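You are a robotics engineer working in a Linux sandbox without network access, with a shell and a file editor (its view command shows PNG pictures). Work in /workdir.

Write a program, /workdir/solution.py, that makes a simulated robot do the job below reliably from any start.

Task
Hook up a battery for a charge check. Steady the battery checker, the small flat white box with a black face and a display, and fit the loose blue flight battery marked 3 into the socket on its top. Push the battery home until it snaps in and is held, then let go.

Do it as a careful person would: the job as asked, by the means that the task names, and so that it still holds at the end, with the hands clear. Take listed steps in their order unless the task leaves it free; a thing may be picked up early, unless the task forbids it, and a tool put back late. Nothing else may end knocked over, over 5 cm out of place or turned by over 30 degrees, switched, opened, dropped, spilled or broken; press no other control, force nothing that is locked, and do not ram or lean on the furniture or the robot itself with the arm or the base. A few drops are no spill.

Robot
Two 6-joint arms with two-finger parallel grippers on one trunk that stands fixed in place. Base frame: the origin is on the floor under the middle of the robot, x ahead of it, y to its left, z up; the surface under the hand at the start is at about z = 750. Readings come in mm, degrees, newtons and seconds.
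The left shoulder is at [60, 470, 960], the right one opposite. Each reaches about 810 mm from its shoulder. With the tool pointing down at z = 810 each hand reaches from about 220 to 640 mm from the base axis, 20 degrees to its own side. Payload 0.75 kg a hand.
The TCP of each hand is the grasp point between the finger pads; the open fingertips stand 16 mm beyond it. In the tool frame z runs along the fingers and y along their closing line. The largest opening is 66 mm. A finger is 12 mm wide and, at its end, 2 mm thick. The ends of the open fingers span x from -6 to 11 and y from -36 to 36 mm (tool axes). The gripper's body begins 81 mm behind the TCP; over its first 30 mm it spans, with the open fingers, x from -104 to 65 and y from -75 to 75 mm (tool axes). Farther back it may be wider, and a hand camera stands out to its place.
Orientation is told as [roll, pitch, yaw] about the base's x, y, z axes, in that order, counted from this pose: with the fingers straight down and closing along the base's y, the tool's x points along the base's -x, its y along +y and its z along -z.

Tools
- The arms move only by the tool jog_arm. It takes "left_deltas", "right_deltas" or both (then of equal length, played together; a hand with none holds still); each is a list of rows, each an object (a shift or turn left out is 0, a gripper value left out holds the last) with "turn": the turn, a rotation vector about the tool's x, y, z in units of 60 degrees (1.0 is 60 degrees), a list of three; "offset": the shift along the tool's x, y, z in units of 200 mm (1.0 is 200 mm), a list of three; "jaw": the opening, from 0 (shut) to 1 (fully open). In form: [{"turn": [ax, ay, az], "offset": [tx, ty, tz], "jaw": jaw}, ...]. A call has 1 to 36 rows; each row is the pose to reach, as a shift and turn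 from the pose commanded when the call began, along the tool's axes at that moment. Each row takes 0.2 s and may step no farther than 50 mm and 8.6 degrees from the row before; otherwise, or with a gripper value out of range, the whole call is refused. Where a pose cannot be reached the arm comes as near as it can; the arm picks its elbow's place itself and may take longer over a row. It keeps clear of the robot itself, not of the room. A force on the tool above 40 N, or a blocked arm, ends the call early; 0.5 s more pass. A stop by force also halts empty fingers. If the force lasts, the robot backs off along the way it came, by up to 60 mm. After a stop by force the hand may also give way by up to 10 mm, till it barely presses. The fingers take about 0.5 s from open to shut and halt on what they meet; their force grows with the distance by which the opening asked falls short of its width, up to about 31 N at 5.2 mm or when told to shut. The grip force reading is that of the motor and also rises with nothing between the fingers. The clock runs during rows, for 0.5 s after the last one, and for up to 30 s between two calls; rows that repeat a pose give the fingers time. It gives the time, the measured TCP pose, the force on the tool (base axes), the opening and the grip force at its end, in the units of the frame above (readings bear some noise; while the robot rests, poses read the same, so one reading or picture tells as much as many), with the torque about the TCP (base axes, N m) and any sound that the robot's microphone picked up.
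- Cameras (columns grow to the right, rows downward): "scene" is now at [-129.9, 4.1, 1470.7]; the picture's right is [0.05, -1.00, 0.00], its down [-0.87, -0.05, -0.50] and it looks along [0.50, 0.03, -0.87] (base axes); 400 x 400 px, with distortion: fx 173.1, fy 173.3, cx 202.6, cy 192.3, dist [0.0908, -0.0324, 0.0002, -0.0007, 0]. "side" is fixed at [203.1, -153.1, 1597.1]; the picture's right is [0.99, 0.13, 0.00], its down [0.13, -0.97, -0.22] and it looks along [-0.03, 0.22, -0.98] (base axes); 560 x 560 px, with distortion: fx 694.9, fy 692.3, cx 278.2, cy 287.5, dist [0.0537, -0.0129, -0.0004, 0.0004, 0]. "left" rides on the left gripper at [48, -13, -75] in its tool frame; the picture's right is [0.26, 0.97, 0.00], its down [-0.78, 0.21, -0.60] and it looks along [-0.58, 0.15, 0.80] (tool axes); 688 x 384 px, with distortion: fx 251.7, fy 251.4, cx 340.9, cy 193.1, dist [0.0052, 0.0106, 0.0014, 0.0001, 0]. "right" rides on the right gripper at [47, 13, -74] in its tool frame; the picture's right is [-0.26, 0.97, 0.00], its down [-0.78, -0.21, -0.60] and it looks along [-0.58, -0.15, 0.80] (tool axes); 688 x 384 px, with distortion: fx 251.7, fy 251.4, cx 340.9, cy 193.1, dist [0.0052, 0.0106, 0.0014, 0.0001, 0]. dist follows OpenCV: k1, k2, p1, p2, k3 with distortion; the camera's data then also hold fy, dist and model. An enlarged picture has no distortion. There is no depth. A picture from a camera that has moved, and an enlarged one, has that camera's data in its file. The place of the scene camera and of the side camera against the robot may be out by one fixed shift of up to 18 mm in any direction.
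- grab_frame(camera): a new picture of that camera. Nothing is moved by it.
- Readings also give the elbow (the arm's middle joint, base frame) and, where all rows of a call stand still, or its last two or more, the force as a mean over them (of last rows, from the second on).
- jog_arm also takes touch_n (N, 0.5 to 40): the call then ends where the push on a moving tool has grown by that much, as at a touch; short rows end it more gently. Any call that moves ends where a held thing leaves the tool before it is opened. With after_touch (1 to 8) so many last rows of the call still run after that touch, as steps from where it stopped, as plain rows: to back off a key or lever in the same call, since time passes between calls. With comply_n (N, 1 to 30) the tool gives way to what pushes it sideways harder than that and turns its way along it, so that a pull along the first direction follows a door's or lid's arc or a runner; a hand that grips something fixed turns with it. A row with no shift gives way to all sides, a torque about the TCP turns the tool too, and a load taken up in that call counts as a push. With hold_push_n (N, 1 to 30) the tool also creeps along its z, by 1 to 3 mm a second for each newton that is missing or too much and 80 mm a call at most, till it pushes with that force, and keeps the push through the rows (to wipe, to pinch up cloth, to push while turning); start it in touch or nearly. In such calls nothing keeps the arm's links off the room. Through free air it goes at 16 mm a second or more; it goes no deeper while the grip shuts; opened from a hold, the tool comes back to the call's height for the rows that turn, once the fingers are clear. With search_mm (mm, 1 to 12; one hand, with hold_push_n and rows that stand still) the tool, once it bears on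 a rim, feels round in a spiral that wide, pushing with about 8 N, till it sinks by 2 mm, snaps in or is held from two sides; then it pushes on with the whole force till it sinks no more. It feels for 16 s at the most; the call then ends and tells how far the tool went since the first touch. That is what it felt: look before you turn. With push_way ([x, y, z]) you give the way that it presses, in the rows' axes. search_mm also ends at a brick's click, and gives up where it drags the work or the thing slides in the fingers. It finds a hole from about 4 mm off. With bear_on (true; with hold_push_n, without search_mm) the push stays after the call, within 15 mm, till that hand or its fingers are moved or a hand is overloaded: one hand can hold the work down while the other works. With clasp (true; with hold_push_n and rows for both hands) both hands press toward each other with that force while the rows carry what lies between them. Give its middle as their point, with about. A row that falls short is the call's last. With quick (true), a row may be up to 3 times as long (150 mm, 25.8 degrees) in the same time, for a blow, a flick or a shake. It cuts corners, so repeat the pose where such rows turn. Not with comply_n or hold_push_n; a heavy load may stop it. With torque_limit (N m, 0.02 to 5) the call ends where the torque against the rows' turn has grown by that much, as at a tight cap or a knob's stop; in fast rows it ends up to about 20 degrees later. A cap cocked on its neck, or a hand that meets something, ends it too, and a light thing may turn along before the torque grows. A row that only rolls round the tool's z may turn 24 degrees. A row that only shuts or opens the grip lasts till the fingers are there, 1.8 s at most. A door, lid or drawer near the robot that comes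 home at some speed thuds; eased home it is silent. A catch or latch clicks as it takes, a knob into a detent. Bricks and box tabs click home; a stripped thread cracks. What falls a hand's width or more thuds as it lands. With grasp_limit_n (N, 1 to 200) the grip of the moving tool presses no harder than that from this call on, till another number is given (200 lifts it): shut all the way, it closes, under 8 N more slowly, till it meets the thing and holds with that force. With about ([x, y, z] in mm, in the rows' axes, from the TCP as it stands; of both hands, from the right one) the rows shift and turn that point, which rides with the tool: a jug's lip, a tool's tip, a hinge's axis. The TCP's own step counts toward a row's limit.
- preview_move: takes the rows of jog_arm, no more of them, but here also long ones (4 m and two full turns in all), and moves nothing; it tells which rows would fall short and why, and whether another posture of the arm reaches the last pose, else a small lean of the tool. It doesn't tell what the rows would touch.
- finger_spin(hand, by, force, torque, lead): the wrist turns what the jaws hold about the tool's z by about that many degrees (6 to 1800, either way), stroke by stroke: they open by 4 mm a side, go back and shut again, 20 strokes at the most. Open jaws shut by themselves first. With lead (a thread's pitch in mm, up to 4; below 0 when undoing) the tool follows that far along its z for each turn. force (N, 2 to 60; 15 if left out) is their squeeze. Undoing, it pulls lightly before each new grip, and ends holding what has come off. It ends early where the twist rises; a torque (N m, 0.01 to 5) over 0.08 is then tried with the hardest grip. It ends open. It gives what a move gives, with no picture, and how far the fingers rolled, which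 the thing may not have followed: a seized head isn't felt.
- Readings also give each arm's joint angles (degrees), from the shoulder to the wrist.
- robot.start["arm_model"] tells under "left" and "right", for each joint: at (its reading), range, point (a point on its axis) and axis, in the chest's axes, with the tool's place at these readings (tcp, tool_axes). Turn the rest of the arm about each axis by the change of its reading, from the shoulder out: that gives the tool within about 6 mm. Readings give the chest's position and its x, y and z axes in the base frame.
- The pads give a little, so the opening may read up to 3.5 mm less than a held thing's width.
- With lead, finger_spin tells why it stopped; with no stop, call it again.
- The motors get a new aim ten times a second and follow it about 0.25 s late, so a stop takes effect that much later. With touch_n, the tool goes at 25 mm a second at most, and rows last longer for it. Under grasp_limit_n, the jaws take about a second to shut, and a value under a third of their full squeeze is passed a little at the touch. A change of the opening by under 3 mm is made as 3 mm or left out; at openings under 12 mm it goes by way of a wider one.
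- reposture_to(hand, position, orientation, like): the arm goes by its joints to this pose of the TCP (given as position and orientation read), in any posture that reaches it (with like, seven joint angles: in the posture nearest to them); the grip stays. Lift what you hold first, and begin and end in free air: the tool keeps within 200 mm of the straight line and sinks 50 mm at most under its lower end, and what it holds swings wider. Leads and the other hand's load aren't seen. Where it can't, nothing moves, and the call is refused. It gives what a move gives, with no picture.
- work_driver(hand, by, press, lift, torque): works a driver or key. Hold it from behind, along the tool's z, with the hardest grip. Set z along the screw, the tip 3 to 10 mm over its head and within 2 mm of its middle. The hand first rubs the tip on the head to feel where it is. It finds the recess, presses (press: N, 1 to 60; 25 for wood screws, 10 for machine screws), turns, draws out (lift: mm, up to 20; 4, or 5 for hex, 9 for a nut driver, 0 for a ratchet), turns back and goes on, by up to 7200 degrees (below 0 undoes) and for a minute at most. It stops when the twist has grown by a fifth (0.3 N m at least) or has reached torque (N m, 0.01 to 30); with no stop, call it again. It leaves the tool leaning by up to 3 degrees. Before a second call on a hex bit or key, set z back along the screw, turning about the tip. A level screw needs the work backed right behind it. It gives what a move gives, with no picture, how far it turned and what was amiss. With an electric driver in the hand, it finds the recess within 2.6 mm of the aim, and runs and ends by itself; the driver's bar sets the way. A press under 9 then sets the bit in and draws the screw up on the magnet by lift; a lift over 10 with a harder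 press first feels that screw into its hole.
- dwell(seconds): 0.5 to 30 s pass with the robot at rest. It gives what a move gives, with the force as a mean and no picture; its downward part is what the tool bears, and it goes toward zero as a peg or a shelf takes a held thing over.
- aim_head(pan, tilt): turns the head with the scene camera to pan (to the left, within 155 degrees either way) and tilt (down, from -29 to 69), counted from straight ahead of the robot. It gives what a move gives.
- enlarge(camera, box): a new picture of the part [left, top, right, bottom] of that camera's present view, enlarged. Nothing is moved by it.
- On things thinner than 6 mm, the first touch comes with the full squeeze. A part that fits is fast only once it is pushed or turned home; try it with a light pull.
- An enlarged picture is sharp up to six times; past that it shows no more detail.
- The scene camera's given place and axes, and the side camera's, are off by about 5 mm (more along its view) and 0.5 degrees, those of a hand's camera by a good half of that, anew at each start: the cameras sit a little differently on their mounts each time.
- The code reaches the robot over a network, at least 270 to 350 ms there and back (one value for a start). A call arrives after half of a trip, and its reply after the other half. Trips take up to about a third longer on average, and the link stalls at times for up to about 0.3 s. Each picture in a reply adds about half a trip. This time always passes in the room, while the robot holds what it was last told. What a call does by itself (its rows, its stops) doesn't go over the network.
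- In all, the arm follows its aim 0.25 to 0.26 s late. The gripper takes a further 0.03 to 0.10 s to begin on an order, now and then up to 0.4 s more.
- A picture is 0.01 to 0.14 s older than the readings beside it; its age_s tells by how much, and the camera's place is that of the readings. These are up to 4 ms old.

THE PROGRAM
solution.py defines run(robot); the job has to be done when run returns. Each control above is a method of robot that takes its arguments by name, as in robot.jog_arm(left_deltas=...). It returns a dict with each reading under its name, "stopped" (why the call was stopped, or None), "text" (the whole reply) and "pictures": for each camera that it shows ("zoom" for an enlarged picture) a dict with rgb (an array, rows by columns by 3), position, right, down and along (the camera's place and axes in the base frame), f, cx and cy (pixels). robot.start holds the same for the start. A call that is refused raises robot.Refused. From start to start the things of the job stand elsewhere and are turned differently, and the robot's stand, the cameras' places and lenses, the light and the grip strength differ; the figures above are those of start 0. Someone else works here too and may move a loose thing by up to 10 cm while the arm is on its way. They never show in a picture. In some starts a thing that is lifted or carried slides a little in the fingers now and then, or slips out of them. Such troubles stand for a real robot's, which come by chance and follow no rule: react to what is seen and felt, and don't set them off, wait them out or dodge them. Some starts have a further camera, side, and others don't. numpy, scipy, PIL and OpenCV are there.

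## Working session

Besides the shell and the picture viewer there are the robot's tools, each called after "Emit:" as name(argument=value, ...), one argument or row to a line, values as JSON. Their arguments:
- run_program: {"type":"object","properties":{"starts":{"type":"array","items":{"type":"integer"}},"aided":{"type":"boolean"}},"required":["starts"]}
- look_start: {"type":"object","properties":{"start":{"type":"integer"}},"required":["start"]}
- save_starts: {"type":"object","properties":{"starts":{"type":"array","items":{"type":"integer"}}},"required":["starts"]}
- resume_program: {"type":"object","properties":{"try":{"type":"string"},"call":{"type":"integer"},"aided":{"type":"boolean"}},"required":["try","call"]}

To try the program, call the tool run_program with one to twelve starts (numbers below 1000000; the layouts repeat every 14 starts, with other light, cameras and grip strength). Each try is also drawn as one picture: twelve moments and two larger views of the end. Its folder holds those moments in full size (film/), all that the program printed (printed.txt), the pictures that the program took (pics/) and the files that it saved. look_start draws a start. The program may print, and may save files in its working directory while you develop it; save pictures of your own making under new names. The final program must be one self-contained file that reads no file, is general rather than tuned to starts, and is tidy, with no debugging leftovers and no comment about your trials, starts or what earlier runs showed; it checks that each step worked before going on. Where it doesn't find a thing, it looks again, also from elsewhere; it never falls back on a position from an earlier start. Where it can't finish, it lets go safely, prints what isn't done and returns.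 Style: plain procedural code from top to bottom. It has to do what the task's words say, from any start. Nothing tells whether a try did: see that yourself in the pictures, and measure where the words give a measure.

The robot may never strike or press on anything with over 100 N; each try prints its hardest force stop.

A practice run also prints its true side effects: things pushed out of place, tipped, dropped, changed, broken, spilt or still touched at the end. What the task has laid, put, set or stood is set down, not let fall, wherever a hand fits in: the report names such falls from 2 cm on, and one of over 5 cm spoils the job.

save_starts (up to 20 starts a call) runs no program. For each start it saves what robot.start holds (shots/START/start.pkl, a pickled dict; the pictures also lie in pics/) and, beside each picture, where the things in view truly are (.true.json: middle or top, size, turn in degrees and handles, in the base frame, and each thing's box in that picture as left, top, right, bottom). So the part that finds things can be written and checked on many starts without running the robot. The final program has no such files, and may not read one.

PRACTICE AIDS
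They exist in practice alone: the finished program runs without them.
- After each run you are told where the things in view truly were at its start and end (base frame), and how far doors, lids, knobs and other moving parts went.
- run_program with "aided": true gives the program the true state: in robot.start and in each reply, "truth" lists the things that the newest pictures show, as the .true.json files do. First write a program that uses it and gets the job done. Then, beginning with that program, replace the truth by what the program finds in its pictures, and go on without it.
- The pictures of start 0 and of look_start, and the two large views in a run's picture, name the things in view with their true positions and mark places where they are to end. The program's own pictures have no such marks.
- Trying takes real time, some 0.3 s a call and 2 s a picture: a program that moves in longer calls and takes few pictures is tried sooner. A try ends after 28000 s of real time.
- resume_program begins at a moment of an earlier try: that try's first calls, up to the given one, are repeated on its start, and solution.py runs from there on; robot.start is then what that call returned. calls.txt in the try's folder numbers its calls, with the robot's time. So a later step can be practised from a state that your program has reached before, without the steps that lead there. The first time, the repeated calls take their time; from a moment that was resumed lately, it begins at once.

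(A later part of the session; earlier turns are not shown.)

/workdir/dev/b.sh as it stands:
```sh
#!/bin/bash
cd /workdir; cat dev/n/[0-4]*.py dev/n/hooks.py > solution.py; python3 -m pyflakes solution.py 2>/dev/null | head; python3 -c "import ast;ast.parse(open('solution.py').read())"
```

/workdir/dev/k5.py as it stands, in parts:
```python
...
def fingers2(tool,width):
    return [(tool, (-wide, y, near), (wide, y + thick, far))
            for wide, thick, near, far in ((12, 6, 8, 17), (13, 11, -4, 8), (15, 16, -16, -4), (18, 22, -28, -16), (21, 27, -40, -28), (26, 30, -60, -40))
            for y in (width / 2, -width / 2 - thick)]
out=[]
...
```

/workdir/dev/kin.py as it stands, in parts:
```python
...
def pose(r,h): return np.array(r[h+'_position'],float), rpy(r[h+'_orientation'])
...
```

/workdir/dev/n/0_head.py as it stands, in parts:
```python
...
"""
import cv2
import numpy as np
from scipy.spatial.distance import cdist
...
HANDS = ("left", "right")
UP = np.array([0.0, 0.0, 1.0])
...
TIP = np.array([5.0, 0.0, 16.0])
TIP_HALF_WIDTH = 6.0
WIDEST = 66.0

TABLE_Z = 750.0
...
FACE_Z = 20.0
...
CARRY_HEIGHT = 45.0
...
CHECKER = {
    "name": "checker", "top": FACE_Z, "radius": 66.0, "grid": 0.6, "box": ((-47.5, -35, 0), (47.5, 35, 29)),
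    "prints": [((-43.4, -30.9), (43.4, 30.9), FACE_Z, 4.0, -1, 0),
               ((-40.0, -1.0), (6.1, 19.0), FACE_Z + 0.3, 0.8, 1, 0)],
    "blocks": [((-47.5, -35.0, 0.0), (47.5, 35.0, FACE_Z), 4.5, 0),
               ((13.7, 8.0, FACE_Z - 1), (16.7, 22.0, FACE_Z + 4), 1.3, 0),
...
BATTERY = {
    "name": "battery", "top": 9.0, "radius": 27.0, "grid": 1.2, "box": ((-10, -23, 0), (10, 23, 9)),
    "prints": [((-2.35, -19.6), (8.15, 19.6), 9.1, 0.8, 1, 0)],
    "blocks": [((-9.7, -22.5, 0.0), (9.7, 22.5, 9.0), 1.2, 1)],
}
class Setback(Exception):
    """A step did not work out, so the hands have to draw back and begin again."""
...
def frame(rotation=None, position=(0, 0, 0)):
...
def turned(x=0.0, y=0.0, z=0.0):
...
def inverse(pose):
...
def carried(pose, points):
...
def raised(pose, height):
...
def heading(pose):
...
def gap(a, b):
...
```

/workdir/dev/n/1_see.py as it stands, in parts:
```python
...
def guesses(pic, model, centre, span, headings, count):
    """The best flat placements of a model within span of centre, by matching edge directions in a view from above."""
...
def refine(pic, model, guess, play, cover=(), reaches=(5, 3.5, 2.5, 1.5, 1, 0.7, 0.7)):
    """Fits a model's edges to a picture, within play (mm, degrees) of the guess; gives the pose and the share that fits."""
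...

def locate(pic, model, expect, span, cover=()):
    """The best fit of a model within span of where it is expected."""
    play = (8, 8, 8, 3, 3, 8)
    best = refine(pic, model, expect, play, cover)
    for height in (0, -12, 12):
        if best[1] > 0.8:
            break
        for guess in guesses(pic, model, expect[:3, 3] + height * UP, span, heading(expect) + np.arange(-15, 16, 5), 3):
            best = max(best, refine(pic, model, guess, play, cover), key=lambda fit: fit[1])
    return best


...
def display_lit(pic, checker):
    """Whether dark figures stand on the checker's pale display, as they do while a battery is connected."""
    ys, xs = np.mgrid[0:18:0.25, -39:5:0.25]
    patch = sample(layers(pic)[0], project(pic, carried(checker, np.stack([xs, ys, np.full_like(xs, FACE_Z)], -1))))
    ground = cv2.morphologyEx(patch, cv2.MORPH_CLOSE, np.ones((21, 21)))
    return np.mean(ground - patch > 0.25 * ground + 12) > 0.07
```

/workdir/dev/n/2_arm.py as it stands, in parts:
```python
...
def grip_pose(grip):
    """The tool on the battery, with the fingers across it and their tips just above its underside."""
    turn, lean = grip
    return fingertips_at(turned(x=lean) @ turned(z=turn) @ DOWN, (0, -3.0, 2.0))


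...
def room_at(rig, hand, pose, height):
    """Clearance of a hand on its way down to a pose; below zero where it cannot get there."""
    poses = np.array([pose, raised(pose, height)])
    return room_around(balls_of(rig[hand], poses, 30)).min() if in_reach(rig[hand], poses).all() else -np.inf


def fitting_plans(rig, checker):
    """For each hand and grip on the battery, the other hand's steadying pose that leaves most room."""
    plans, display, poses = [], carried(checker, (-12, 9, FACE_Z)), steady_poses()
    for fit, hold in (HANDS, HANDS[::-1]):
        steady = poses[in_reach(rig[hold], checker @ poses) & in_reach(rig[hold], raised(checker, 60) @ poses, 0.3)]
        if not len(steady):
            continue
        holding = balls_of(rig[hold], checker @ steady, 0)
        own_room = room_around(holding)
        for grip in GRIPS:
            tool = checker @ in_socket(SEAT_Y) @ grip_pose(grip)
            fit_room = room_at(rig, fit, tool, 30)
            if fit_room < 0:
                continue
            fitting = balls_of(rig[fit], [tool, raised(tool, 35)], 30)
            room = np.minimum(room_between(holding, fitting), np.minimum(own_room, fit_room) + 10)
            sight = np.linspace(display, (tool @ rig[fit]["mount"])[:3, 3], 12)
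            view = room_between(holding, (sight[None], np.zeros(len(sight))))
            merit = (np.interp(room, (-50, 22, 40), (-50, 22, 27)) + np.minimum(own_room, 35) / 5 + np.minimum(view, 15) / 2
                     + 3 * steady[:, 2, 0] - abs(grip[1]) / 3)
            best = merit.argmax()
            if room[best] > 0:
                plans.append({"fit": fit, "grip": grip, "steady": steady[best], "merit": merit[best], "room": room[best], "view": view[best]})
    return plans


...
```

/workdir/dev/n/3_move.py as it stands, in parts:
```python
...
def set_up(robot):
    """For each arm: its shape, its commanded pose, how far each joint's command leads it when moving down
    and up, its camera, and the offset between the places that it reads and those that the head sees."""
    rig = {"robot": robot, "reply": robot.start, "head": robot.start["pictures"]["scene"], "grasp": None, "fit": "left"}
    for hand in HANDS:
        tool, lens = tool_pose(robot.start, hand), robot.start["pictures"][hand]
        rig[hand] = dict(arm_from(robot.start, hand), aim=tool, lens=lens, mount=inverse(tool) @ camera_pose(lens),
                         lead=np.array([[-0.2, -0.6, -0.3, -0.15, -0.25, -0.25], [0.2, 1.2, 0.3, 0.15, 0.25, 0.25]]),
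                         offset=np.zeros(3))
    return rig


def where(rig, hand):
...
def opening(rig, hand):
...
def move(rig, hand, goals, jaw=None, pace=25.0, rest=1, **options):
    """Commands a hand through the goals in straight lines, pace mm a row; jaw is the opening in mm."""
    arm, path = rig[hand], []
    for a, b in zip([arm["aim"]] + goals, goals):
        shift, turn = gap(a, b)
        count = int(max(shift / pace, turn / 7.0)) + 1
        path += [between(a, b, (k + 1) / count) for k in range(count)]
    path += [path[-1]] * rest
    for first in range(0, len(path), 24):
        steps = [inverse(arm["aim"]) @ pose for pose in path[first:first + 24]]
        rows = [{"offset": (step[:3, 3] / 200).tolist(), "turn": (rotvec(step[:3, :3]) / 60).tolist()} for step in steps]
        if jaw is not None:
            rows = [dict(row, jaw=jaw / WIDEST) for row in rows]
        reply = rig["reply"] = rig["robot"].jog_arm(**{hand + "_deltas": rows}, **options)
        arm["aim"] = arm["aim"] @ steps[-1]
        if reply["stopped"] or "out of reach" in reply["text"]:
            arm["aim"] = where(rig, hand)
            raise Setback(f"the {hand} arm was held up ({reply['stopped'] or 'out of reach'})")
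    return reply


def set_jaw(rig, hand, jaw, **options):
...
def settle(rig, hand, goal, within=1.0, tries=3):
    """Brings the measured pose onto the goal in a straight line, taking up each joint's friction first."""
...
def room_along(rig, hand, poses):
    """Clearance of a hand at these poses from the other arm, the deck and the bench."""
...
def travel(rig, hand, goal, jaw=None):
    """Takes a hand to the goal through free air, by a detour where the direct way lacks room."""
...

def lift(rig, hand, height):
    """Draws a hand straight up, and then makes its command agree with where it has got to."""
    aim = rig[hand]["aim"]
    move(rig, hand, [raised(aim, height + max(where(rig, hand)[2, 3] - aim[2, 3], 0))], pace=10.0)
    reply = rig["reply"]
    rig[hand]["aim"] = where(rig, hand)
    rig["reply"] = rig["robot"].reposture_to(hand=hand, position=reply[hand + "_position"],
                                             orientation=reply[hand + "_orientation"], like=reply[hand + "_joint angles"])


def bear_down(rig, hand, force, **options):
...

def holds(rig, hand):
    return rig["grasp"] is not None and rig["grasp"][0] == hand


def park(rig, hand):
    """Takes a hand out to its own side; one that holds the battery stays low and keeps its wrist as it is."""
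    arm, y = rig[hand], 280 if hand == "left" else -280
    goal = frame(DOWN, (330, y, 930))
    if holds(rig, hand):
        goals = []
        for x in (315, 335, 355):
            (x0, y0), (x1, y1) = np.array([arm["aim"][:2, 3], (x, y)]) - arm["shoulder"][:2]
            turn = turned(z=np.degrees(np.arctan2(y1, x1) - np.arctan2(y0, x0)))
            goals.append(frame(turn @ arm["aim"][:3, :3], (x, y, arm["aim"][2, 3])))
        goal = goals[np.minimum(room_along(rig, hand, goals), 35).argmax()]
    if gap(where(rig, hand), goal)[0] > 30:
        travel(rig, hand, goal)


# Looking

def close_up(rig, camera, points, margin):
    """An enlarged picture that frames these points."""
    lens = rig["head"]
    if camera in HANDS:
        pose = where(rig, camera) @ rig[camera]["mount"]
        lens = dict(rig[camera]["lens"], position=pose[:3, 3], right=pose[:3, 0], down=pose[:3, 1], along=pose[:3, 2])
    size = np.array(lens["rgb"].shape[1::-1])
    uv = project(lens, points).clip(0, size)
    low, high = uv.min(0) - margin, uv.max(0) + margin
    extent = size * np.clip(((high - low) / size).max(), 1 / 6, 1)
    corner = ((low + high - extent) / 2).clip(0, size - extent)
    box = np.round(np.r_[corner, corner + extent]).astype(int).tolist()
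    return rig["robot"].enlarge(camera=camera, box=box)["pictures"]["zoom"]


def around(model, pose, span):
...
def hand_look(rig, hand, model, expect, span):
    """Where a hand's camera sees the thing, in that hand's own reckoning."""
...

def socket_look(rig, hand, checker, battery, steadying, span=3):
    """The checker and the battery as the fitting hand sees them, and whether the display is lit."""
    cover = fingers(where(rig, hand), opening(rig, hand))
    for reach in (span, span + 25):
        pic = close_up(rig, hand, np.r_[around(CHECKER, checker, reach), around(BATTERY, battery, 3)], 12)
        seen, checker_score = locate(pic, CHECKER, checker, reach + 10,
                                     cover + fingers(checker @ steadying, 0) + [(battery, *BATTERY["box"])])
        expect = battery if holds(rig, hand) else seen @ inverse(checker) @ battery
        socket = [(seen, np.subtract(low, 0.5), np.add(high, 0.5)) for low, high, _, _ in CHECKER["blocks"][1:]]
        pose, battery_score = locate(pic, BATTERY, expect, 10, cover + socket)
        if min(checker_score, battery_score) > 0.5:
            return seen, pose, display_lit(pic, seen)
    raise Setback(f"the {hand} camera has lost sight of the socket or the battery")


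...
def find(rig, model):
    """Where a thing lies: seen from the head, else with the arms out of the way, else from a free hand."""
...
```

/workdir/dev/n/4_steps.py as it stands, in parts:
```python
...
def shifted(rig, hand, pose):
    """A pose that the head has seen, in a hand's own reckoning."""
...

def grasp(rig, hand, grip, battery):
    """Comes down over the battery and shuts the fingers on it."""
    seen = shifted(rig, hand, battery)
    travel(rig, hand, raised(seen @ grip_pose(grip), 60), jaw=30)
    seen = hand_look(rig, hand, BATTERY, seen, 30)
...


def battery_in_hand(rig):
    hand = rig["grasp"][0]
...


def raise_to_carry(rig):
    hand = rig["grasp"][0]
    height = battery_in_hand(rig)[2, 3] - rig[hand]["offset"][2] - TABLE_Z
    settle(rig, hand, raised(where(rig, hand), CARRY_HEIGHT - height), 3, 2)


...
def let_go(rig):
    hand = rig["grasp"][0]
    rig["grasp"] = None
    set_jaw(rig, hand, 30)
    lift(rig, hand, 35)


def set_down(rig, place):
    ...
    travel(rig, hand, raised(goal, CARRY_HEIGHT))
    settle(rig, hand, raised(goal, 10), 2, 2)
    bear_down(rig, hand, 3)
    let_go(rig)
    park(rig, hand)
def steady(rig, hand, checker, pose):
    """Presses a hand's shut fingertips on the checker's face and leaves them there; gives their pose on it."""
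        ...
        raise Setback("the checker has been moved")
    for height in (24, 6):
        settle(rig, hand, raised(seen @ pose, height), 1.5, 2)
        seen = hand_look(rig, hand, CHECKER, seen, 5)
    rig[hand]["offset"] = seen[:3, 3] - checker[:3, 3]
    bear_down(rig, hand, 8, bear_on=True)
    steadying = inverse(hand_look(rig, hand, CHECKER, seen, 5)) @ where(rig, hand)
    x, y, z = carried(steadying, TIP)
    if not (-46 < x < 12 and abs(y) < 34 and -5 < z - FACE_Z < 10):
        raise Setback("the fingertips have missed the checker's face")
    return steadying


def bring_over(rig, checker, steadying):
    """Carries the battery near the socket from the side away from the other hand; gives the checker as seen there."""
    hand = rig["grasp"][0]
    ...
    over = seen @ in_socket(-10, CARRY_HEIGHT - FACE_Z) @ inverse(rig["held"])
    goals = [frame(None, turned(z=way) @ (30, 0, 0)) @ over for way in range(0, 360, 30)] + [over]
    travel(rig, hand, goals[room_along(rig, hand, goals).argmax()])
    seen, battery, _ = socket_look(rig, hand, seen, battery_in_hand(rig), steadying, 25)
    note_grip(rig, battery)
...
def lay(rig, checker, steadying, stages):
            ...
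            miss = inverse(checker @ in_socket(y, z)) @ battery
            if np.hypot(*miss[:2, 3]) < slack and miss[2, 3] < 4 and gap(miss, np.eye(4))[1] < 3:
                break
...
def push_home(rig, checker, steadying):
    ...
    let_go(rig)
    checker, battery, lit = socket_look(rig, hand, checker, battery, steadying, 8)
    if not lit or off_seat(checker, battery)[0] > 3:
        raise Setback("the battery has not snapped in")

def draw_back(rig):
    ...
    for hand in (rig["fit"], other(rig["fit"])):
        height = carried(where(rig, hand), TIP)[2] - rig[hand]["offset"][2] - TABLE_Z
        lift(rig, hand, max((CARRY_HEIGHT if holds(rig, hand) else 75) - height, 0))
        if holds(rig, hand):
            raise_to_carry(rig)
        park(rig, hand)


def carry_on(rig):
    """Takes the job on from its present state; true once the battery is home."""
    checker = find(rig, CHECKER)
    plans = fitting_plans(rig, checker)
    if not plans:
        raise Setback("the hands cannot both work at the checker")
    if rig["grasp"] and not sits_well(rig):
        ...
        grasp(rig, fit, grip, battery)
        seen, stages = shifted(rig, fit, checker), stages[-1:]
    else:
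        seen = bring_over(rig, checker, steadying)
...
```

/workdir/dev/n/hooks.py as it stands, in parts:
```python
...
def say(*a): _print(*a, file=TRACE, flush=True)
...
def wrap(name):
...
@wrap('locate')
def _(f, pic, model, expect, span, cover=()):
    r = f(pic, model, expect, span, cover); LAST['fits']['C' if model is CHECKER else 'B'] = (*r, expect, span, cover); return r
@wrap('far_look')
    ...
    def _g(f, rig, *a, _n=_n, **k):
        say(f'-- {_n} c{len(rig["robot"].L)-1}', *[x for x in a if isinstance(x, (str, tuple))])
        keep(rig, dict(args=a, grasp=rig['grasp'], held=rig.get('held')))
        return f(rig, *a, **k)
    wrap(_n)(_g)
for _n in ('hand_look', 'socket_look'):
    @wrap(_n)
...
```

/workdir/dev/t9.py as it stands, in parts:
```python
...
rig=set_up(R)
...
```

View /tmp/m.jpg

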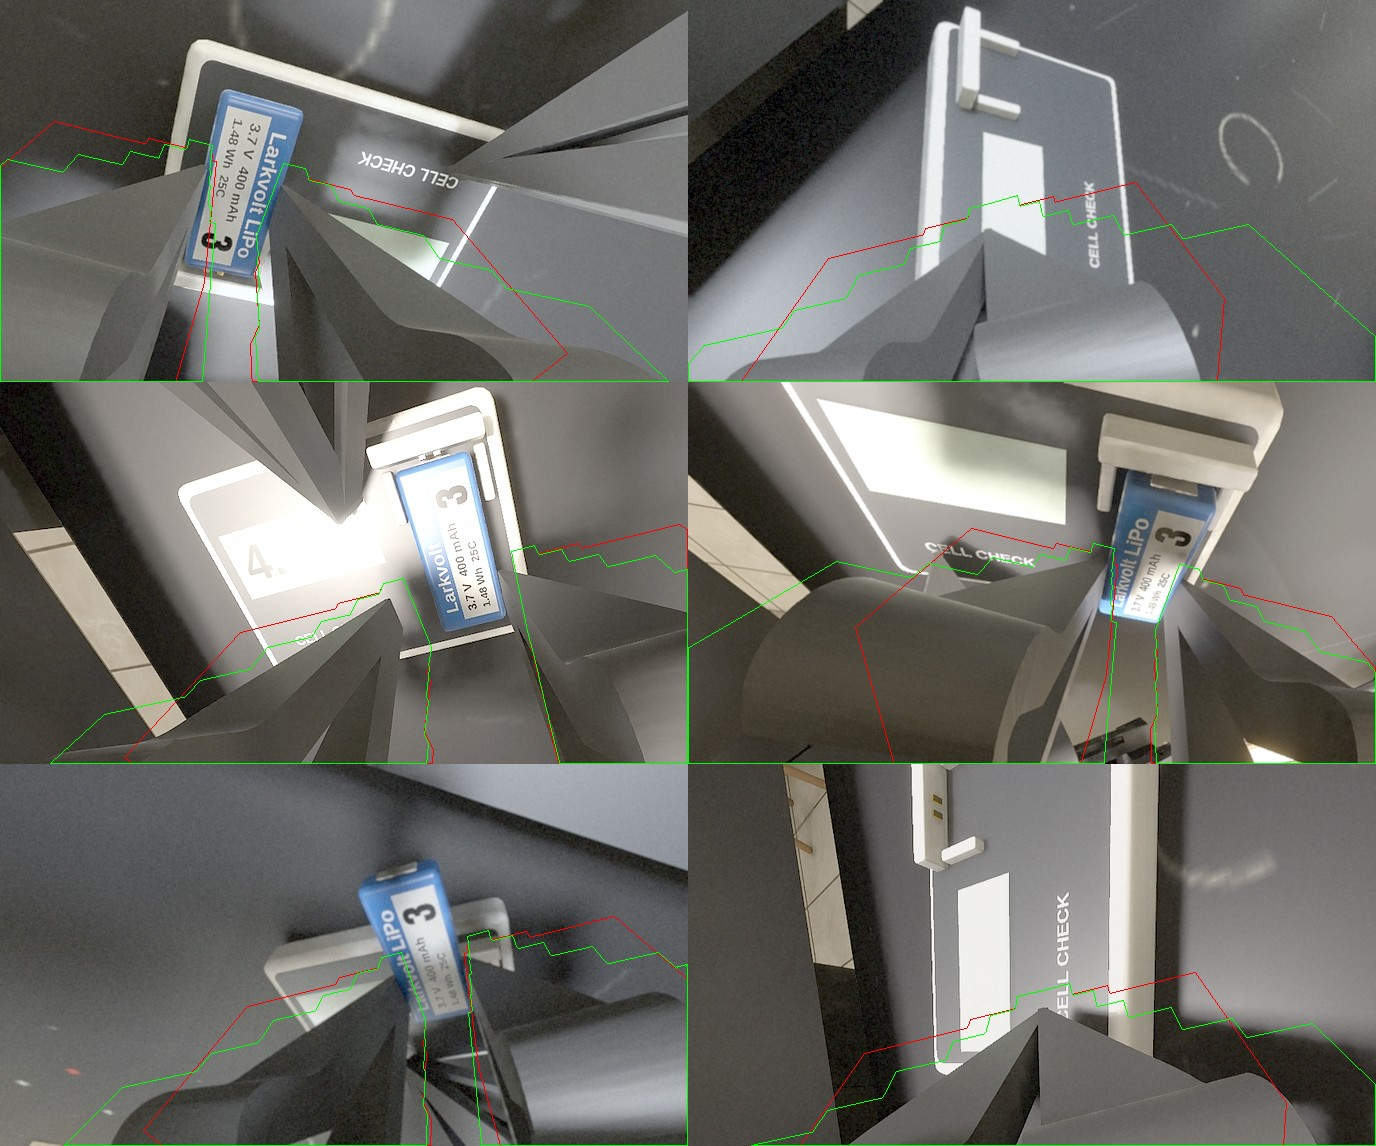

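```bash
cd /workdir; cp -r dev/n dev/n_v1; python3 - <<'E'
import re
def sub(f, a, b, n=1):
    s=open(f).read(); assert s.count(a)>=1, (f,a); 
    if n==1: assert s.count(a)==1,(f,a,s.count(a))
    open(f,'w').write(s.replace(a,b))
H,S,A,M,T=[f'dev/n/{x}.py' for x in ('0_head','1_see','2_arm','3_move','4_steps')]
sub(H,'import cv2\n','from contextlib import suppress\n\nimport cv2\n')
sub(H,'WIDEST = 66.0\n','TIP_CLEARANCE = 2.5\nGAPE, WIDEST = 40.0, 66.0\n')

sub(S,'''def locate(pic, model, expect, span, cover=()):
    """The best fit of a model within span of where it is expected."""
    play = (8, 8, 8, 3, 3, 8)
    best = refine(pic, model, expect, play, cover)
    for height in (0, -12, 12):
        if best[1] > 0.8:
            break
        for guess in guesses(pic, model, expect[:3, 3] + height * UP, span, heading(expect) + np.arange(-15, 16, 5), 3):
            best = max(best, refine(pic, model, guess, play, cover), key=lambda fit: fit[1])
    return best
''','''def locate(pic, model, expect, span, cover=(), tilt=3.0):
    """The fit of a model where it is expected, or a clearly better one within span of that."""
    best = refine(pic, model, expect, (8, 8, 8, tilt, tilt, 8), cover)
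    to_beat = best[1] + 0.1
    for height in (0, -12, 12):
        if to_beat > 0.85:
            break
        for guess in guesses(pic, model, expect[:3, 3] + height * UP, span, heading(expect) + np.arange(-15, 16, 5), 3):
            fit = refine(pic, model, guess, (8, 8, 8, 3, 3, 8), cover)
            if fit[1] > to_beat:
                best, to_beat = fit, fit[1]
    return best
''')
sub(S,'0.25 * ground + 12) > 0.07','0.25 * ground + 12) > 0.085')

sub(A,'(0, -3.0, 2.0))','(0, -3.0, TIP_CLEARANCE))')
sub(A,'poses, 30)','poses, GAPE)',2)
sub(A,'raised(tool, 35)], 30)','raised(tool, 35)], GAPE)')
sub(A,'''            best = merit.argmax()
            if room[best] > 0:''','''            for hand, pose in rig["tried"]:
                merit -= 6 * (hand == hold) * (np.einsum("nij,ij->n", steady[:, :3, :3], pose[:3, :3]) > 2.8)
            best = merit.argmax()
            if room[best] > 0:''')

sub(M,'''    rig = {"robot": robot, "reply": robot.start, "head": robot.start["pictures"]["scene"], "grasp": None, "fit": "left"}''',
'''    rig = {"robot": robot, "reply": robot.start, "head": robot.start["pictures"]["scene"],
           "grasp": None, "fit": "left", "tried": []}''')
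sub(M,'offset=np.zeros(3))','offset=np.zeros(3), depth=0.0, astray=False)')
sub(M,'''    and up, its camera, and the offset between the places that it reads and those that the head sees."""''',
'''    and up, its camera with the error in that camera's depth, and the offset between the places that it reads
    and those that the head sees."""''')
sub(M,'''            arm["aim"] = where(rig, hand)
            raise Setback(f"the {hand} arm was held up''','''            arm["aim"], arm["astray"] = where(rig, hand), True
            raise Setback(f"the {hand} arm was held up''')
s=open(M).read()
a=s.index('def lift(rig'); b=s.index('def holds(')
s=s[:a]+'''def touch_down(rig, hand, contact, steps):
    """Comes down on the pose at which a touch is expected, until the hand has not followed so many small steps."""
    settle(rig, hand, raised(contact, 8), 0.0, 1)
    heights = [where(rig, hand)[2, 3]]
    while len(heights) <= steps or heights[-1 - steps] - heights[-1] > 0.8 * steps:
        if heights[-1] < contact[2, 3] - 14:
            raise Setback(f"the {hand} hand finds nothing under it")
        move(rig, hand, [raised(rig[hand]["aim"], -2.5)])
        heights.append(where(rig, hand)[2, 3])


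def relax(rig, hand):
    """Takes away whatever push the hand's command still makes."""
    move(rig, hand, [raised(where(rig, hand), 2)], pace=6.0)


def lift(rig, hand, height):
    """Draws a hand straight up, with most care over the first stretch."""
    start = where(rig, hand)
    for part in sorted({min(height, 12), height}):
        settle(rig, hand, raised(start, part), 3.0, 2)


'''+s[b:]
open(M,'w').write(s)
sub(M,'''        travel(rig, hand, goal)


# Looking''','''        travel(rig, hand, goal)
    if arm["astray"]:
        here = {name: rig["reply"][f"{hand}_{name}"] for name in ("position", "orientation")}
        with suppress(rig["robot"].Refused):
            reply = rig["robot"].reposture_to(hand=hand, like=rig["reply"][hand + "_joint angles"], **here)
            arm["aim"], arm["astray"], rig["reply"] = where(rig, hand), False, reply


# Looking''')
sub(M,'''    return rig["robot"].enlarge(camera=camera, box=box)["pictures"]["zoom"]
''','''    pic = rig["robot"].enlarge(camera=camera, box=box)["pictures"]["zoom"]
    depth = rig[camera]["depth"] if camera in HANDS else 0.0
    return dict(pic, position=pic["position"] + depth * np.array(pic["along"]))
''')
sub(M,'''    return [(tool, (-wide, y, near), (wide, y + thick, far))
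            for wide, thick, near, far in ((12, 6, 4, 17), (15, 14, -15, 4), (22, 26, -45, -15))
            for y in (width / 2, -width / 2 - thick)]''','''    pieces = ((10, 5, 8, 17), (11, 9, -4, 8), (12, 14, -16, -4), (15, 19, -28, -16), (18, 25, -40, -28), (25, 30, -62, -40))
    return [(tool, (-wide, y, near), (wide, y + thick, far))
            for wide, thick, near, far in pieces for y in (width / 2, -width / 2 - thick)]''')
sub(M,'''def socket_look(rig, hand, checker, battery, steadying, span=3):
    """The checker and the battery as the fitting hand sees them, and whether the display is lit."""
''','''def look_at_touch(rig, hand, model, expect, contact):
    """Looks at a thing while the fingertips rest at a known height, which shows the error in the camera's depth."""
    seen, along = hand_look(rig, hand, model, expect, 5), (where(rig, hand) @ rig[hand]["mount"])[:3, 2]
    error = (carried(inverse(seen) @ where(rig, hand), TIP)[2] - carried(contact, TIP)[2]) / along[2]
    if abs(rig[hand]["depth"] + error) > 16:
        raise Setback(f"the {hand} hand has come to rest on something else")
    rig[hand]["depth"] += error
    return frame(None, along * error) @ seen


def socket_look(rig, hand, checker, battery, steadying, span=3, tilt=0.1):
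    """The checker and the battery as the fitting hand sees them, and whether the display is lit."""
''')
sub(M,'''[(battery, *BATTERY["box"])])''','''[(battery, *BATTERY["box"])], tilt)''')

s=open(T).read()
a=s.index('def grasp(rig'); b=s.index('def battery_in_hand(')
s=s[:a]+'''def straddle(rig, hand, grip, battery, height):
    """Steers the open fingers to this height above their place on either side of the battery."""
    for _ in range(4):
        settle(rig, hand, raised(battery @ grip_pose(grip), height), 0.8 + height / 12, 2)
        battery = hand_look(rig, hand, BATTERY, battery, 5)
        miss = (inverse(battery) @ where(rig, hand) - grip_pose(grip))[:3, 3] - height * UP
        if np.all(np.abs(miss) < np.array([2.5, 3.0, 1.3]) + height / 8):
            return battery
    raise Setback("the fingers do not get to their place beside the battery")


def grasp(rig, hand, grip, battery):
    """Feels for the surface on either side of the battery and shuts the fingers on it just above that."""
    seen = shifted(rig, hand, battery)
    travel(rig, hand, raised(seen @ grip_pose(grip), 60), jaw=GAPE)
    seen = hand_look(rig, hand, BATTERY, seen, 30)
    if gap(seen, shifted(rig, hand, battery))[0] > 50:
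        raise Setback("the battery has been moved")
    for height in (30, 16):
        seen = straddle(rig, hand, grip, seen, height)
    contact = raised(grip_pose(grip), -TIP_CLEARANCE)
    touch_down(rig, hand, seen @ contact, 3)
    seen = look_at_touch(rig, hand, BATTERY, seen, contact)
    relax(rig, hand)
    seen = straddle(rig, hand, grip, seen, 0)
    rig[hand]["offset"] = seen[:3, 3] - battery[:3, 3]
    rig["grasp"], rig["held"] = (hand, grip), inverse(where(rig, hand)) @ seen
    set_jaw(rig, hand, 0)
    if not 14 < opening(rig, hand) < 23:
        raise Setback("the fingers have not shut on the battery")


'''+s[b:]
open(T,'w').write(s)
sub(T,'''    height = battery_in_hand(rig)[2, 3] - rig[hand]["offset"][2] - TABLE_Z
    settle(rig, hand, raised(where(rig, hand), CARRY_HEIGHT - height), 3, 2)
''','''    lift(rig, hand, TABLE_Z + CARRY_HEIGHT + rig[hand]["offset"][2] - battery_in_hand(rig)[2, 3])
''')
sub(T,'''    rig["grasp"] = None
    set_jaw(rig, hand, 30)
    lift(rig, hand, 35)''','''    relax(rig, hand)
    rig["grasp"] = None
    set_jaw(rig, hand, GAPE)
    lift(rig, hand, 35)''')
sub(T,'''    settle(rig, hand, raised(goal, 10), 2, 2)
    bear_down(rig, hand, 3)
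''','''    settle(rig, hand, raised(goal, 18), 2, 2)
    touch_down(rig, hand, goal, 3)
''')
sub(T,'''    for height in (24, 6):
        settle(rig, hand, raised(seen @ pose, height), 1.5, 2)
        seen = hand_look(rig, hand, CHECKER, seen, 5)
    rig[hand]["offset"] = seen[:3, 3] - checker[:3, 3]
    bear_down(rig, hand, 8, bear_on=True)
    steadying = inverse(hand_look(rig, hand, CHECKER, seen, 5)) @ where(rig, hand)
    x, y, z = carried(steadying, TIP)
    if not (-46 < x < 12 and abs(y) < 34 and -5 < z - FACE_Z < 10):
        raise Setback("the fingertips have missed the checker's face")
    return steadying
''','''    rig["tried"].append((hand, pose))
    for height in (30, 16):
        settle(rig, hand, raised(seen @ pose, height), 1.5, 2)
        seen = hand_look(rig, hand, CHECKER, seen, 5)
    touch_down(rig, hand, seen @ pose, 4)
    seen = look_at_touch(rig, hand, CHECKER, seen, pose)
    rig[hand]["offset"] = seen[:3, 3] - checker[:3, 3]
    steadying = inverse(seen) @ where(rig, hand)
    x, y, _ = carried(steadying, TIP)
    if not (-46 < x < 12 and abs(y) < 34):
        raise Setback("the fingertips have missed the checker's face")
    return steadying
''')
sub(T,'''    goals = [frame(None, turned(z=way) @ (30, 0, 0)) @ over for way in range(0, 360, 30)] + [over]
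    travel(rig, hand, goals[room_along(rig, hand, goals).argmax()])
    seen, battery, _ = socket_look(rig, hand, seen, battery_in_hand(rig), steadying, 25)''',
'''    goals = [over] + [frame(None, turned(z=heading(over) + way) @ (-25, 0, 0)) @ over for way in (0, -45, 45, -90, 90)]
    travel(rig, hand, goals[np.minimum(room_along(rig, hand, goals), 45).argmax()])
    seen, battery, _ = socket_look(rig, hand, seen, battery_in_hand(rig), steadying, 25, 3.0)''')
sub(T,'''"""Carries the battery near the socket from the side away from the other hand; gives the checker as seen there."""''',
'''"""Carries the battery to where the socket is in view and the other hand is clear; gives the checker as seen there."""''')
sub(T,'miss[2, 3] < 4 and gap(miss, np.eye(4))[1] < 3:','miss[2, 3] < 4 and abs(heading(miss)) < 3 and gap(miss, np.eye(4))[1] < 5:')
sub(T,'steadying, 8)','steadying, 8, 3.0)')
sub(T,'''        raise Setback("the battery has not snapped in")''','''        raise Setback("the battery is not seen to be held")''')
sub(T,'''        height = carried(where(rig, hand), TIP)[2] - rig[hand]["offset"][2] - TABLE_Z
        lift(rig, hand, max((CARRY_HEIGHT if holds(rig, hand) else 75) - height, 0))
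        if holds(rig, hand):
            raise_to_carry(rig)
        park(rig, hand)
''','''        relax(rig, hand)
        if holds(rig, hand):
            raise_to_carry(rig)
        else:
            lift(rig, hand, max(TABLE_Z + 75 + rig[hand]["offset"][2] - carried(where(rig, hand), TIP)[2], 0))
        park(rig, hand)
''')
sub(T,'''    checker = find(rig, CHECKER)
    plans =''','''    checker = find(rig, CHECKER)
    if rig["tried"] and not rig["grasp"] and display_lit(close_up(rig, "scene", around(CHECKER, checker, 0), 3), checker):
        return True
    plans =''')
sub(T,'''        seen, stages = shifted(rig, fit, checker), stages[-1:]
''','''        seen = socket_look(rig, fit, shifted(rig, fit, checker), battery_in_hand(rig), steadying, 10, 3.0)[0]
        stages = stages[-1:]
''')
K='dev/n/hooks.py'
sub(K,'''def _(f, pic, model, expect, span, cover=()):
    r = f(pic, model, expect, span, cover);''','''def _(f, pic, model, expect, span, cover=(), tilt=3.0):
    r = f(pic, model, expect, span, cover, tilt);''')
sub(K,"held=rig.get('held'))","held=rig.get('held'), fit=rig['fit'], tried=list(rig['tried']))")
sub(K,"for _n in ('hand_look', 'socket_look'):",'''@wrap('touch_down')
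def _(f, rig, hand, contact, steps):
    n = len(rig['robot'].L)
    try: return f(rig, hand, contact, steps)
    finally: say('touch', hand, np.array([r[hand + '_position'][2] - contact[2, 3] for _, _, r in rig['robot'].L[n:]]), 'Fz', np.array([r[hand + '_force'][2] for _, _, r in rig['robot'].L[n:]]).round().astype(int))
@wrap('look_at_touch')
def _(f, rig, hand, *a):
    r = f(rig, hand, *a); say('depth', hand, round(rig[hand]['depth'], 1)); return r
@wrap('let_go')
def _(f, rig):
    n, hand = len(rig['robot'].L), rig['grasp'][0]; p = where(rig, hand)[:3, 3]
    try: return f(rig)
    finally: say('letgo', *[r[hand + '_position'] - p for _, _, r in rig['robot'].L[n:]])
for _n in ('hand_look', 'socket_look'):''')
E
dev/b.sh; cat dev/t9.py | head -30
```

```text
import sys,pickle,time
exec(''.join(open(f'dev/n/{f}').read() for f in ('0_head.py','1_see.py','2_arm.py','3_move.py')))
class R: start=pickle.load(open('shots/0/start.pkl','rb'))
rig=set_up(R)
Ls=[(250,-112,119),(314,24,177),(292,-45,5),(284,-10,76),(276,-23,129),(277,-29,-74),(285,-45,-21),(380,-37,178),(264,-70,50),(367,-2,56),(349,19,-152),(370,-35,158),(299,-69,161),(272,-91,132),(285,-176,118),(343,-120,-23),(248,-69,77),(269,-95,-73),(419,37,53)]
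if __name__=='__main__':
  for x,y,yaw in Ls:
    t=time.time(); C=frame(turned(z=yaw),[x,y,750]); P=fitting_plans(rig,C)
    print(x,y,yaw,f'{time.time()-t:.1f}s',' '.join(f"{p['fit'][0]}{p['grip'][0]}/{p['grip'][1]}:{p['room']:.0f},{p['view']:.0f}" for p in sorted(P,key=lambda p:-p['merit'])[:9]))
```

```bash
cd /workdir; python3 dev/t9.py
```

```text
250 -112 119 0.9s l-90/0:29,23 l-90/12:25,22 l90/12:29,23 l-90/24:32,23 l90/24:24,29 l-90/34:33,23 l90/34:35,23 r-90/-12:10,27 r90/-12:10,26
314 24 177 1.0s l-90/12:39,22 l-90/0:23,22 l90/12:28,22 l-90/24:40,22 l90/24:39,22 l90/0:22,23 r90/-24:33,33 l90/34:40,22 l-90/34:40,22
292 -45 5 1.1s l-90/-24:25,33 l-90/-12:21,34 l90/-34:33,33 l-90/-34:33,33 l90/-24:24,33 r-90/12:25,10 r90/24:21,15 r-90/34:29,20 r90/34:29,20
284 -10 76 1.2s l90/-12:34,34 l90/0:21,33 l-90/-12:32,34 l-90/0:26,34 l-90/12:27,33 l90/12:26,32 l-90/-24:27,33 l90/24:27,31 l-90/24:27,33
276 -23 129 1.0s l-90/0:27,23 l-90/12:38,23 l90/0:21,23 l90/12:30,23 l-90/24:40,23 l90/24:40,23 l90/-12:23,34 l-90/-12:26,23 l-90/34:41,23
277 -29 -74 1.0s r-90/0:32,23 r90/0:22,23 r90/12:34,23 r-90/12:34,23 r-90/-12:26,23 r90/-12:26,23 r-90/-24:23,23 r90/-24:21,23 r90/-34:21,23
285 -45 -21 0.8s r90/24:39,21 r90/12:25,21 r90/0:21,21 l-90/-12:14,27 l-90/-24:15,27 l90/-24:16,26 l90/-12:10,25 l90/-34:14,26 l-90/-34:14,26
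380 -37 178 0.7s l-90/0:27,23 l-90/12:28,22 l90/12:28,22 l-90/24:40,22 l90/24:38,22 r-90/-12:22,34 r90/0:21,31 r90/-24:32,34 r-90/-24:31,34
264 -70 50 1.0s l90/0:29,34 l90/-12:31,34 l-90/-12:30,34 l-90/0:26,35 l-90/-24:30,34 l-90/-34:20,34 r-90/34:17,14 r90/12:10,16 r90/34:18,14
367 -2 56 0.5s l90/0:29,33 l90/-12:33,34 l-90/0:26,34 l-90/-12:30,34 l90/-24:35,34 l-90/-24:34,34 l90/-34:35,34 l-90/-34:35,34
349 19 -152 0.7s r90/-12:29,32 l90/12:22,22 l90/24:36,22 r-90/-12:25,34 r90/-24:34,34 r-90/-24:32,34 r90/-34:34,34 r-90/-34:33,34 r90/0:17,31
370 -35 158 0.7s l-90/12:39,22 l-90/0:27,23 l90/12:28,22 l-90/24:40,22 l90/24:39,22 l90/0:22,23 l90/34:40,22 r-90/-24:26,34 r90/-24:24,34
299 -69 161 0.8s l-90/12:39,22 l-90/0:23,22 l90/12:33,22 l-90/24:40,22 l90/0:22,23 l90/24:39,22 r-90/-12:22,34 l-90/34:40,22 l90/34:40,22
272 -91 132 1.0s l-90/0:27,23 l-90/12:38,23 l90/0:21,23 l90/12:30,23 l-90/24:40,23 l90/24:40,23 l-90/34:41,23 l90/34:41,23 r-90/-12:21,34
285 -176 118 0.2s r-90/-12:5,32 r90/-12:6,26
343 -120 -23 0.4s r-90/12:39,22 r-90/0:29,23 r90/0:29,23 r90/12:28,22 r90/24:39,22 r-90/-12:22,23 r90/-12:24,23 r-90/-24:18,23 r90/-24:14,24
248 -69 77 0.9s l90/-12:34,34 l90/0:21,33 l-90/0:25,34 l-90/-12:21,34 l90/12:25,32 l-90/12:24,34 r-90/-12:5,32 r90/-12:2,25 r90/34:8,14
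269 -95 -73 0.5s r-90/0:32,23 r90/0:22,23 r-90/12:34,23 r90/12:29,23 r-90/-12:26,23 r90/-12:26,23 r-90/-24:23,23 r90/-24:19,23 r90/-34:21,23
419 37 53 0.3s l-90/0:32,23 l-90/-12:30,34 l90/-24:35,33 l-90/-24:31,34
```

Emit:
run_program(
  starts=[0,2,3],
)

```text
start 0: the program ran to its end; ended at 902 s after 455 calls; force stops 0; side effects: pack tipped; picture: runs/019_start0/film.png
truly, at the start (base frame, mm): battery checker middle [250.0, -112.0, 764.0], turned 119.0 degrees; white remote elevator stick middle [515.0, 230.0, 803.0], turned to 0.0 degrees (shut 0.0, open 22.0); white remote right steering trim button middle [496.0, 229.0, 786.0], slid to -0.0 (shut 0.0, open 1.0); white remote left steering trim button middle [495.0, 243.0, 786.0], slid to -0.0 (shut 0.0, open 1.0); white remote flight mode switch middle [490.0, 275.0, 787.0], slid to 4.0 (shut 0.0, open 8.0); white remote nose-up trim button middle [503.0, 253.0, 786.0], slid to -0.0 (shut 0.0, open 1.0); white remote aileron gimbal middle [515.0, 230.0, 786.0], turned to 0.0 degrees (shut -22.0, open 22.0); white remote power button middle [508.0, 276.0, 786.0], slid to -0.0 (shut 0.0, open 1.0); white remote throttle stick middle [502.0, 319.0, 802.0], turned to -0.0 degrees (shut 0.0, open 32.0); number 3 flight battery middle [300.0, 100.0, 754.0], turned -90.0 degrees; remote control middle [488.0, 274.0, 768.0], turned -85.0 degrees; white remote rudder gimbal middle [508.0, 319.0, 786.0], turned to 0.0 degrees (shut -22.0, open 22.0); bench scale tare button middle [474.0, -155.0, 769.0], slid to -0.0 (shut 0.0, open 2.0); bench scale middle [560.0, -100.0, 759.0], turned -90.0 degrees; starboard sport plane propeller middle [717.0, 178.0, 796.0], turned to -0.0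 degrees (shut 0.0, open 360.0); balsa sheet middle [540.0, -330.0, 753.0], turned -96.0 degrees
truly, at the end (base frame, mm): battery checker middle [251.0, -111.0, 764.0], turned 120.0 degrees; white remote flight mode switch middle [490.0, 275.0, 787.0], slid to 4.0 (shut 0.0, open 8.0); white remote throttle stick middle [502.0, 319.0, 802.0], turned to -0.0 degrees (shut 0.0, open 32.0); white remote left steering trim button middle [495.0, 243.0, 786.0], slid to -0.0 (shut 0.0, open 1.0); white remote right steering trim button middle [496.0, 229.0, 786.0], slid to -0.0 (shut 0.0, open 1.0); remote control middle [488.0, 274.0, 768.0], turned -85.0 degrees; white remote power button middle [508.0, 276.0, 786.0], slid to -0.0 (shut 0.0, open 1.0); white remote elevator stick middle [515.0, 230.0, 803.0], turned to 0.0 degrees (shut 0.0, open 22.0); white remote rudder gimbal middle [508.0, 319.0, 786.0], turned to 0.0 degrees (shut -22.0, open 22.0); white remote aileron gimbal middle [515.0, 230.0, 786.0], turned to 0.0 degrees (shut -22.0, open 22.0); bench scale tare button middle [474.0, -155.0, 769.0], slid to -0.0 (shut 0.0, open 2.0); number 3 flight battery middle [302.0, 72.0, 754.0], turned -143.0 degrees; balsa sheet middle [540.0, -330.0, 753.0], turned -96.0 degrees; bench scale middle [560.0, -100.0, 759.0], turned -90.0 degrees; plywood doubler middle [475.0, -530.0, 751.0], turned -79.0 degrees; balsa offcut middle [615.0, -445.0, 753.0], turned -15.0 degrees
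truly, parts that move: white remote elevator stick turns from 0 (shut) to 22 (open) degrees: 0 at the start, 0 to 0 on the way, 0 at the end; white remote right steering trim button slides from 0 (shut) to 1 (open) mm: -0 at the start, -0 to -0 on the way, -0 at the end; white remote left steering trim button slides from 0 (shut) to 1 (open) mm: -0 at the start, -0 to -0 on the way, -0 at the end; white remote flight mode switch slides from 0 (shut) to 8 (open) mm: 4 at the start, 4 to 4 on the way, 4 at the end; white remote nose-up trim button slides from 0 (shut) to 1 (open) mm: -0 at the start, -0 to -0 on the way, -0 at the end; white remote aileron gimbal turns from -22 (shut) to 22 (open) degrees: 0 at the start, 0 to 0 on the way, 0 at the end; white remote power button slides from 0 (shut) to 1 (open) mm: -0 at the start, -0 to -0 on the way, -0 at the end; white remote throttle stick turns from 0 (shut) to 32 (open) degrees: -0 at the start, -0 to -0 on the way, -0 at the end
Setback: the left arm was held up (stopped in row 24 (left hand): the held thing left the tool; the commanded pose is n
Setback: the left camera does not find the battery where it was
Setback: the left camera does not find the battery where it was
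Setback: the left camera does not find the battery where it was
Setback: the left camera does not find the battery where it was
Setback: the left camera does not find the battery where it was
Setback: the left camera does not find the battery where it was
Setback: the left camera does not find the battery where it was
Setback: the left camera does not find the battery where it was
Setback: the left camera does not find the battery where it was
Setback: the left camera does not find the battery where it was
Setback: the left camera does not find the battery where it was
Not done: the battery is not fitted (the left camera does not find the battery where it was).
cpu 300

start 2: the program ran to its end; ended at 277 s after 168 calls; force stops 0; side effects: none; picture: runs/019_start2/film.png
truly, at the start (base frame, mm): battery checker middle [292.0, -45.0, 764.0], turned 5.0 degrees; white remote elevator stick middle [515.0, 180.0, 803.0], turned to 0.0 degrees (shut 0.0, open 22.0); white remote right steering trim button middle [496.0, 179.0, 786.0], slid to -0.0 (shut 0.0, open 1.0); white remote left steering trim button middle [495.0, 193.0, 786.0], slid to -0.0 (shut 0.0, open 1.0); white remote flight mode switch middle [490.0, 225.0, 787.0], slid to 4.0 (shut 0.0, open 8.0); white remote nose-up trim button middle [503.0, 203.0, 786.0], slid to -0.0 (shut 0.0, open 1.0); white remote aileron gimbal middle [515.0, 180.0, 786.0], turned to 0.0 degrees (shut -22.0, open 22.0); white remote nose-down trim button middle [516.0, 206.0, 786.0], slid to -0.0 (shut 0.0, open 1.0); white remote power button middle [508.0, 226.0, 786.0], slid to -0.0 (shut 0.0, open 1.0); white remote throttle stick middle [502.0, 269.0, 802.0], turned to -0.0 degrees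 (shut 0.0, open 32.0); white remote right turning trim button middle [489.0, 258.0, 786.0], slid to -0.0 (shut 0.0, open 1.0); bench scale tare button middle [474.0, -205.0, 769.0], slid to -0.0 (shut 0.0, open 2.0); white remote light button middle [499.0, 249.0, 786.0], slid to -0.0 (shut 0.0, open 1.0); remote control middle [488.0, 224.0, 768.0], turned -85.0 degrees; white remote left turning trim button middle [488.0, 271.0, 786.0], slid to -0.0 (shut 0.0, open 1.0); white remote rudder gimbal middle [508.0, 269.0, 786.0], turned to 0.0 degrees (shut -22.0, open 22.0)
truly, at the end (base frame, mm): battery checker middle [294.0, -50.0, 764.0], turned 6.0 degrees; white remote left turning trim button middle [488.0, 271.0, 786.0], slid to -0.0 (shut 0.0, open 1.0); white remote throttle stick middle [502.0, 269.0, 802.0], turned to -0.0 degrees (shut 0.0, open 32.0); white remote right turning trim button middle [489.0, 258.0, 786.0], slid to -0.0 (shut 0.0, open 1.0); white remote flight mode switch middle [490.0, 225.0, 787.0], slid to 4.0 (shut 0.0, open 8.0); white remote light button middle [499.0, 249.0, 786.0], slid to -0.0 (shut 0.0, open 1.0); white remote rudder gimbal middle [508.0, 269.0, 786.0], turned to 0.0 degrees (shut -22.0, open 22.0); remote control middle [488.0, 224.0, 768.0], turned -85.0 degrees; white remote power button middle [508.0, 226.0, 786.0], slid to -0.0 (shut 0.0, open 1.0); white remote left steering trim button middle [495.0, 193.0, 786.0], slid to -0.0 (shut 0.0, open 1.0); white remote nose-up trim button middle [503.0, 203.0, 786.0], slid to -0.0 (shut 0.0, open 1.0); white remote right steering trim button middle [496.0, 179.0, 786.0], slid to -0.0 (shut 0.0, open 1.0); white remote nose-down trim button middle [516.0,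 206.0, 786.0], slid to -0.0 (shut 0.0, open 1.0); white remote elevator stick middle [515.0, 180.0, 803.0], turned to 0.0 degrees (shut 0.0, open 22.0); white remote aileron gimbal middle [515.0, 180.0, 786.0], turned to 0.0 degrees (shut -22.0, open 22.0); number 3 flight battery middle [322.0, -49.0, 775.0], turned 5.0 degrees
truly, parts that move: white remote elevator stick turns from 0 (shut) to 22 (open) degrees: 0 at the start, 0 to 0 on the way, 0 at the end; white remote right steering trim button slides from 0 (shut) to 1 (open) mm: -0 at the start, -0 to -0 on the way, -0 at the end; white remote left steering trim button slides from 0 (shut) to 1 (open) mm: -0 at the start, -0 to -0 on the way, -0 at the end; white remote flight mode switch slides from 0 (shut) to 8 (open) mm: 4 at the start, 4 to 4 on the way, 4 at the end; white remote nose-up trim button slides from 0 (shut) to 1 (open) mm: -0 at the start, -0 to -0 on the way, -0 at the end; white remote aileron gimbal turns from -22 (shut) to 22 (open) degrees: 0 at the start, 0 to 0 on the way, 0 at the end; white remote nose-down trim button slides from 0 (shut) to 1 (open) mm: -0 at the start, -0 to -0 on the way, -0 at the end; white remote power button slides from 0 (shut) to 1 (open) mm: -0 at the start, -0 to -0 on the way, -0 at the end
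Setback: the battery does not line up with the socket
Setback: the battery is not seen to be held
The battery is home and held; the display is lit.
cpu 35

start 3: the program ran to its end; ended at 140 s after 87 calls; force stops 0; side effects: none; picture: runs/019_start3/film.png
truly, at the start (base frame, mm): battery checker middle [284.0, -10.0, 764.0], turned 76.0 degrees; bench scale tare button middle [474.0, -155.0, 769.0], slid to -0.0 (shut 0.0, open 2.0); bench scale middle [560.0, -100.0, 759.0], turned -90.0 degrees; white remote elevator stick middle [515.0, 230.0, 803.0], turned to 0.0 degrees (shut 0.0, open 22.0); white remote right steering trim button middle [496.0, 230.0, 786.0], slid to -0.0 (shut 0.0, open 1.0); white remote flight mode switch middle [490.0, 276.0, 787.0], slid to 4.0 (shut 0.0, open 8.0); white remote aileron gimbal middle [515.0, 230.0, 786.0], turned to 0.0 degrees (shut -22.0, open 22.0); white remote throttle stick middle [502.0, 319.0, 802.0], turned to -0.0 degrees (shut 0.0, open 32.0); white remote power button middle [508.0, 276.0, 786.0], slid to -0.0 (shut 0.0, open 1.0); number 3 flight battery middle [300.0, 100.0, 754.0], turned -90.0 degrees; remote control middle [488.0, 274.0, 768.0], turned -85.0 degrees; white remote rudder gimbal middle [508.0, 320.0, 786.0], turned to 0.0 degrees (shut -22.0, open 22.0); balsa sheet middle [540.0, -330.0, 753.0], turned -96.0 degrees; balsa offcut middle [689.0, -44.0, 753.0], turned -98.0 degrees; port sport plane propeller middle [711.0, 50.0, 796.0], turned to -0.0 degrees (shut 0.0, open 360.0); spare wing panel middle [695.0, -330.0, 754.0], turned -90.0 degrees
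truly, at the end (base frame, mm): battery checker middle [285.0, -11.0, 764.0], turned 76.0 degrees; white remote flight mode switch middle [490.0, 276.0, 787.0], slid to 4.0 (shut 0.0, open 8.0); white remote throttle stick middle [502.0, 319.0, 802.0], turned to -0.0 degrees (shut 0.0, open 32.0); white remote right steering trim button middle [496.0, 230.0, 786.0], slid to -0.0 (shut 0.0, open 1.0); remote control middle [488.0, 274.0, 768.0], turned -85.0 degrees; white remote power button middle [508.0, 276.0, 786.0], slid to -0.0 (shut 0.0, open 1.0); white remote elevator stick middle [515.0, 230.0, 803.0], turned to 0.0 degrees (shut 0.0, open 22.0); white remote rudder gimbal middle [508.0, 320.0, 786.0], turned to 0.0 degrees (shut -22.0, open 22.0); white remote aileron gimbal middle [515.0, 230.0, 786.0], turned to 0.0 degrees (shut -22.0, open 22.0); bench scale tare button middle [474.0, -155.0, 769.0], slid to -0.0 (shut 0.0, open 2.0); balsa sheet middle [540.0, -330.0, 753.0], turned -96.0 degrees; number 3 flight battery middle [294.0, 16.0, 775.0], turned 76.0 degrees; bench scale middle [560.0, -100.0, 759.0], turned -90.0 degrees; plywood doubler middle [475.0, -530.0, 751.0], turned -79.0 degrees; spare wing panel middle [695.0, -330.0, 754.0], turned -90.0 degrees; sanding block middle [620.0, -500.0, 765.0], turned -10.0 degrees
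truly, parts that move: bench scale tare button slides from 0 (shut) to 2 (open) mm: -0 at the start, -0 to -0 on the way, -0 at the end; white remote elevator stick turns from 0 (shut) to 22 (open) degrees: 0 at the start, 0 to 0 on the way, 0 at the end; white remote right steering trim button slides from 0 (shut) to 1 (open) mm: -0 at the start, -0 to -0 on the way, -0 at the end; white remote flight mode switch slides from 0 (shut) to 8 (open) mm: 4 at the start, 4 to 4 on the way, 4 at the end; white remote aileron gimbal turns from -22 (shut) to 22 (open) degrees: 0 at the start, 0 to 0 on the way, 0 at the end; white remote throttle stick turns from 0 (shut) to 32 (open) degrees: -0 at the start, -0 to -0 on the way, -0 at the end; white remote power button slides from 0 (shut) to 1 (open) mm: -0 at the start, -0 to -0 on the way, -0 at the end; white remote rudder gimbal turns from -22 (shut) to 22 (open) degrees: 0 at the start, 0 to 0 on the way, 0 at the end
Setback: the battery is not seen to be held
The battery is home and held; the display is lit.
cpu 10
```

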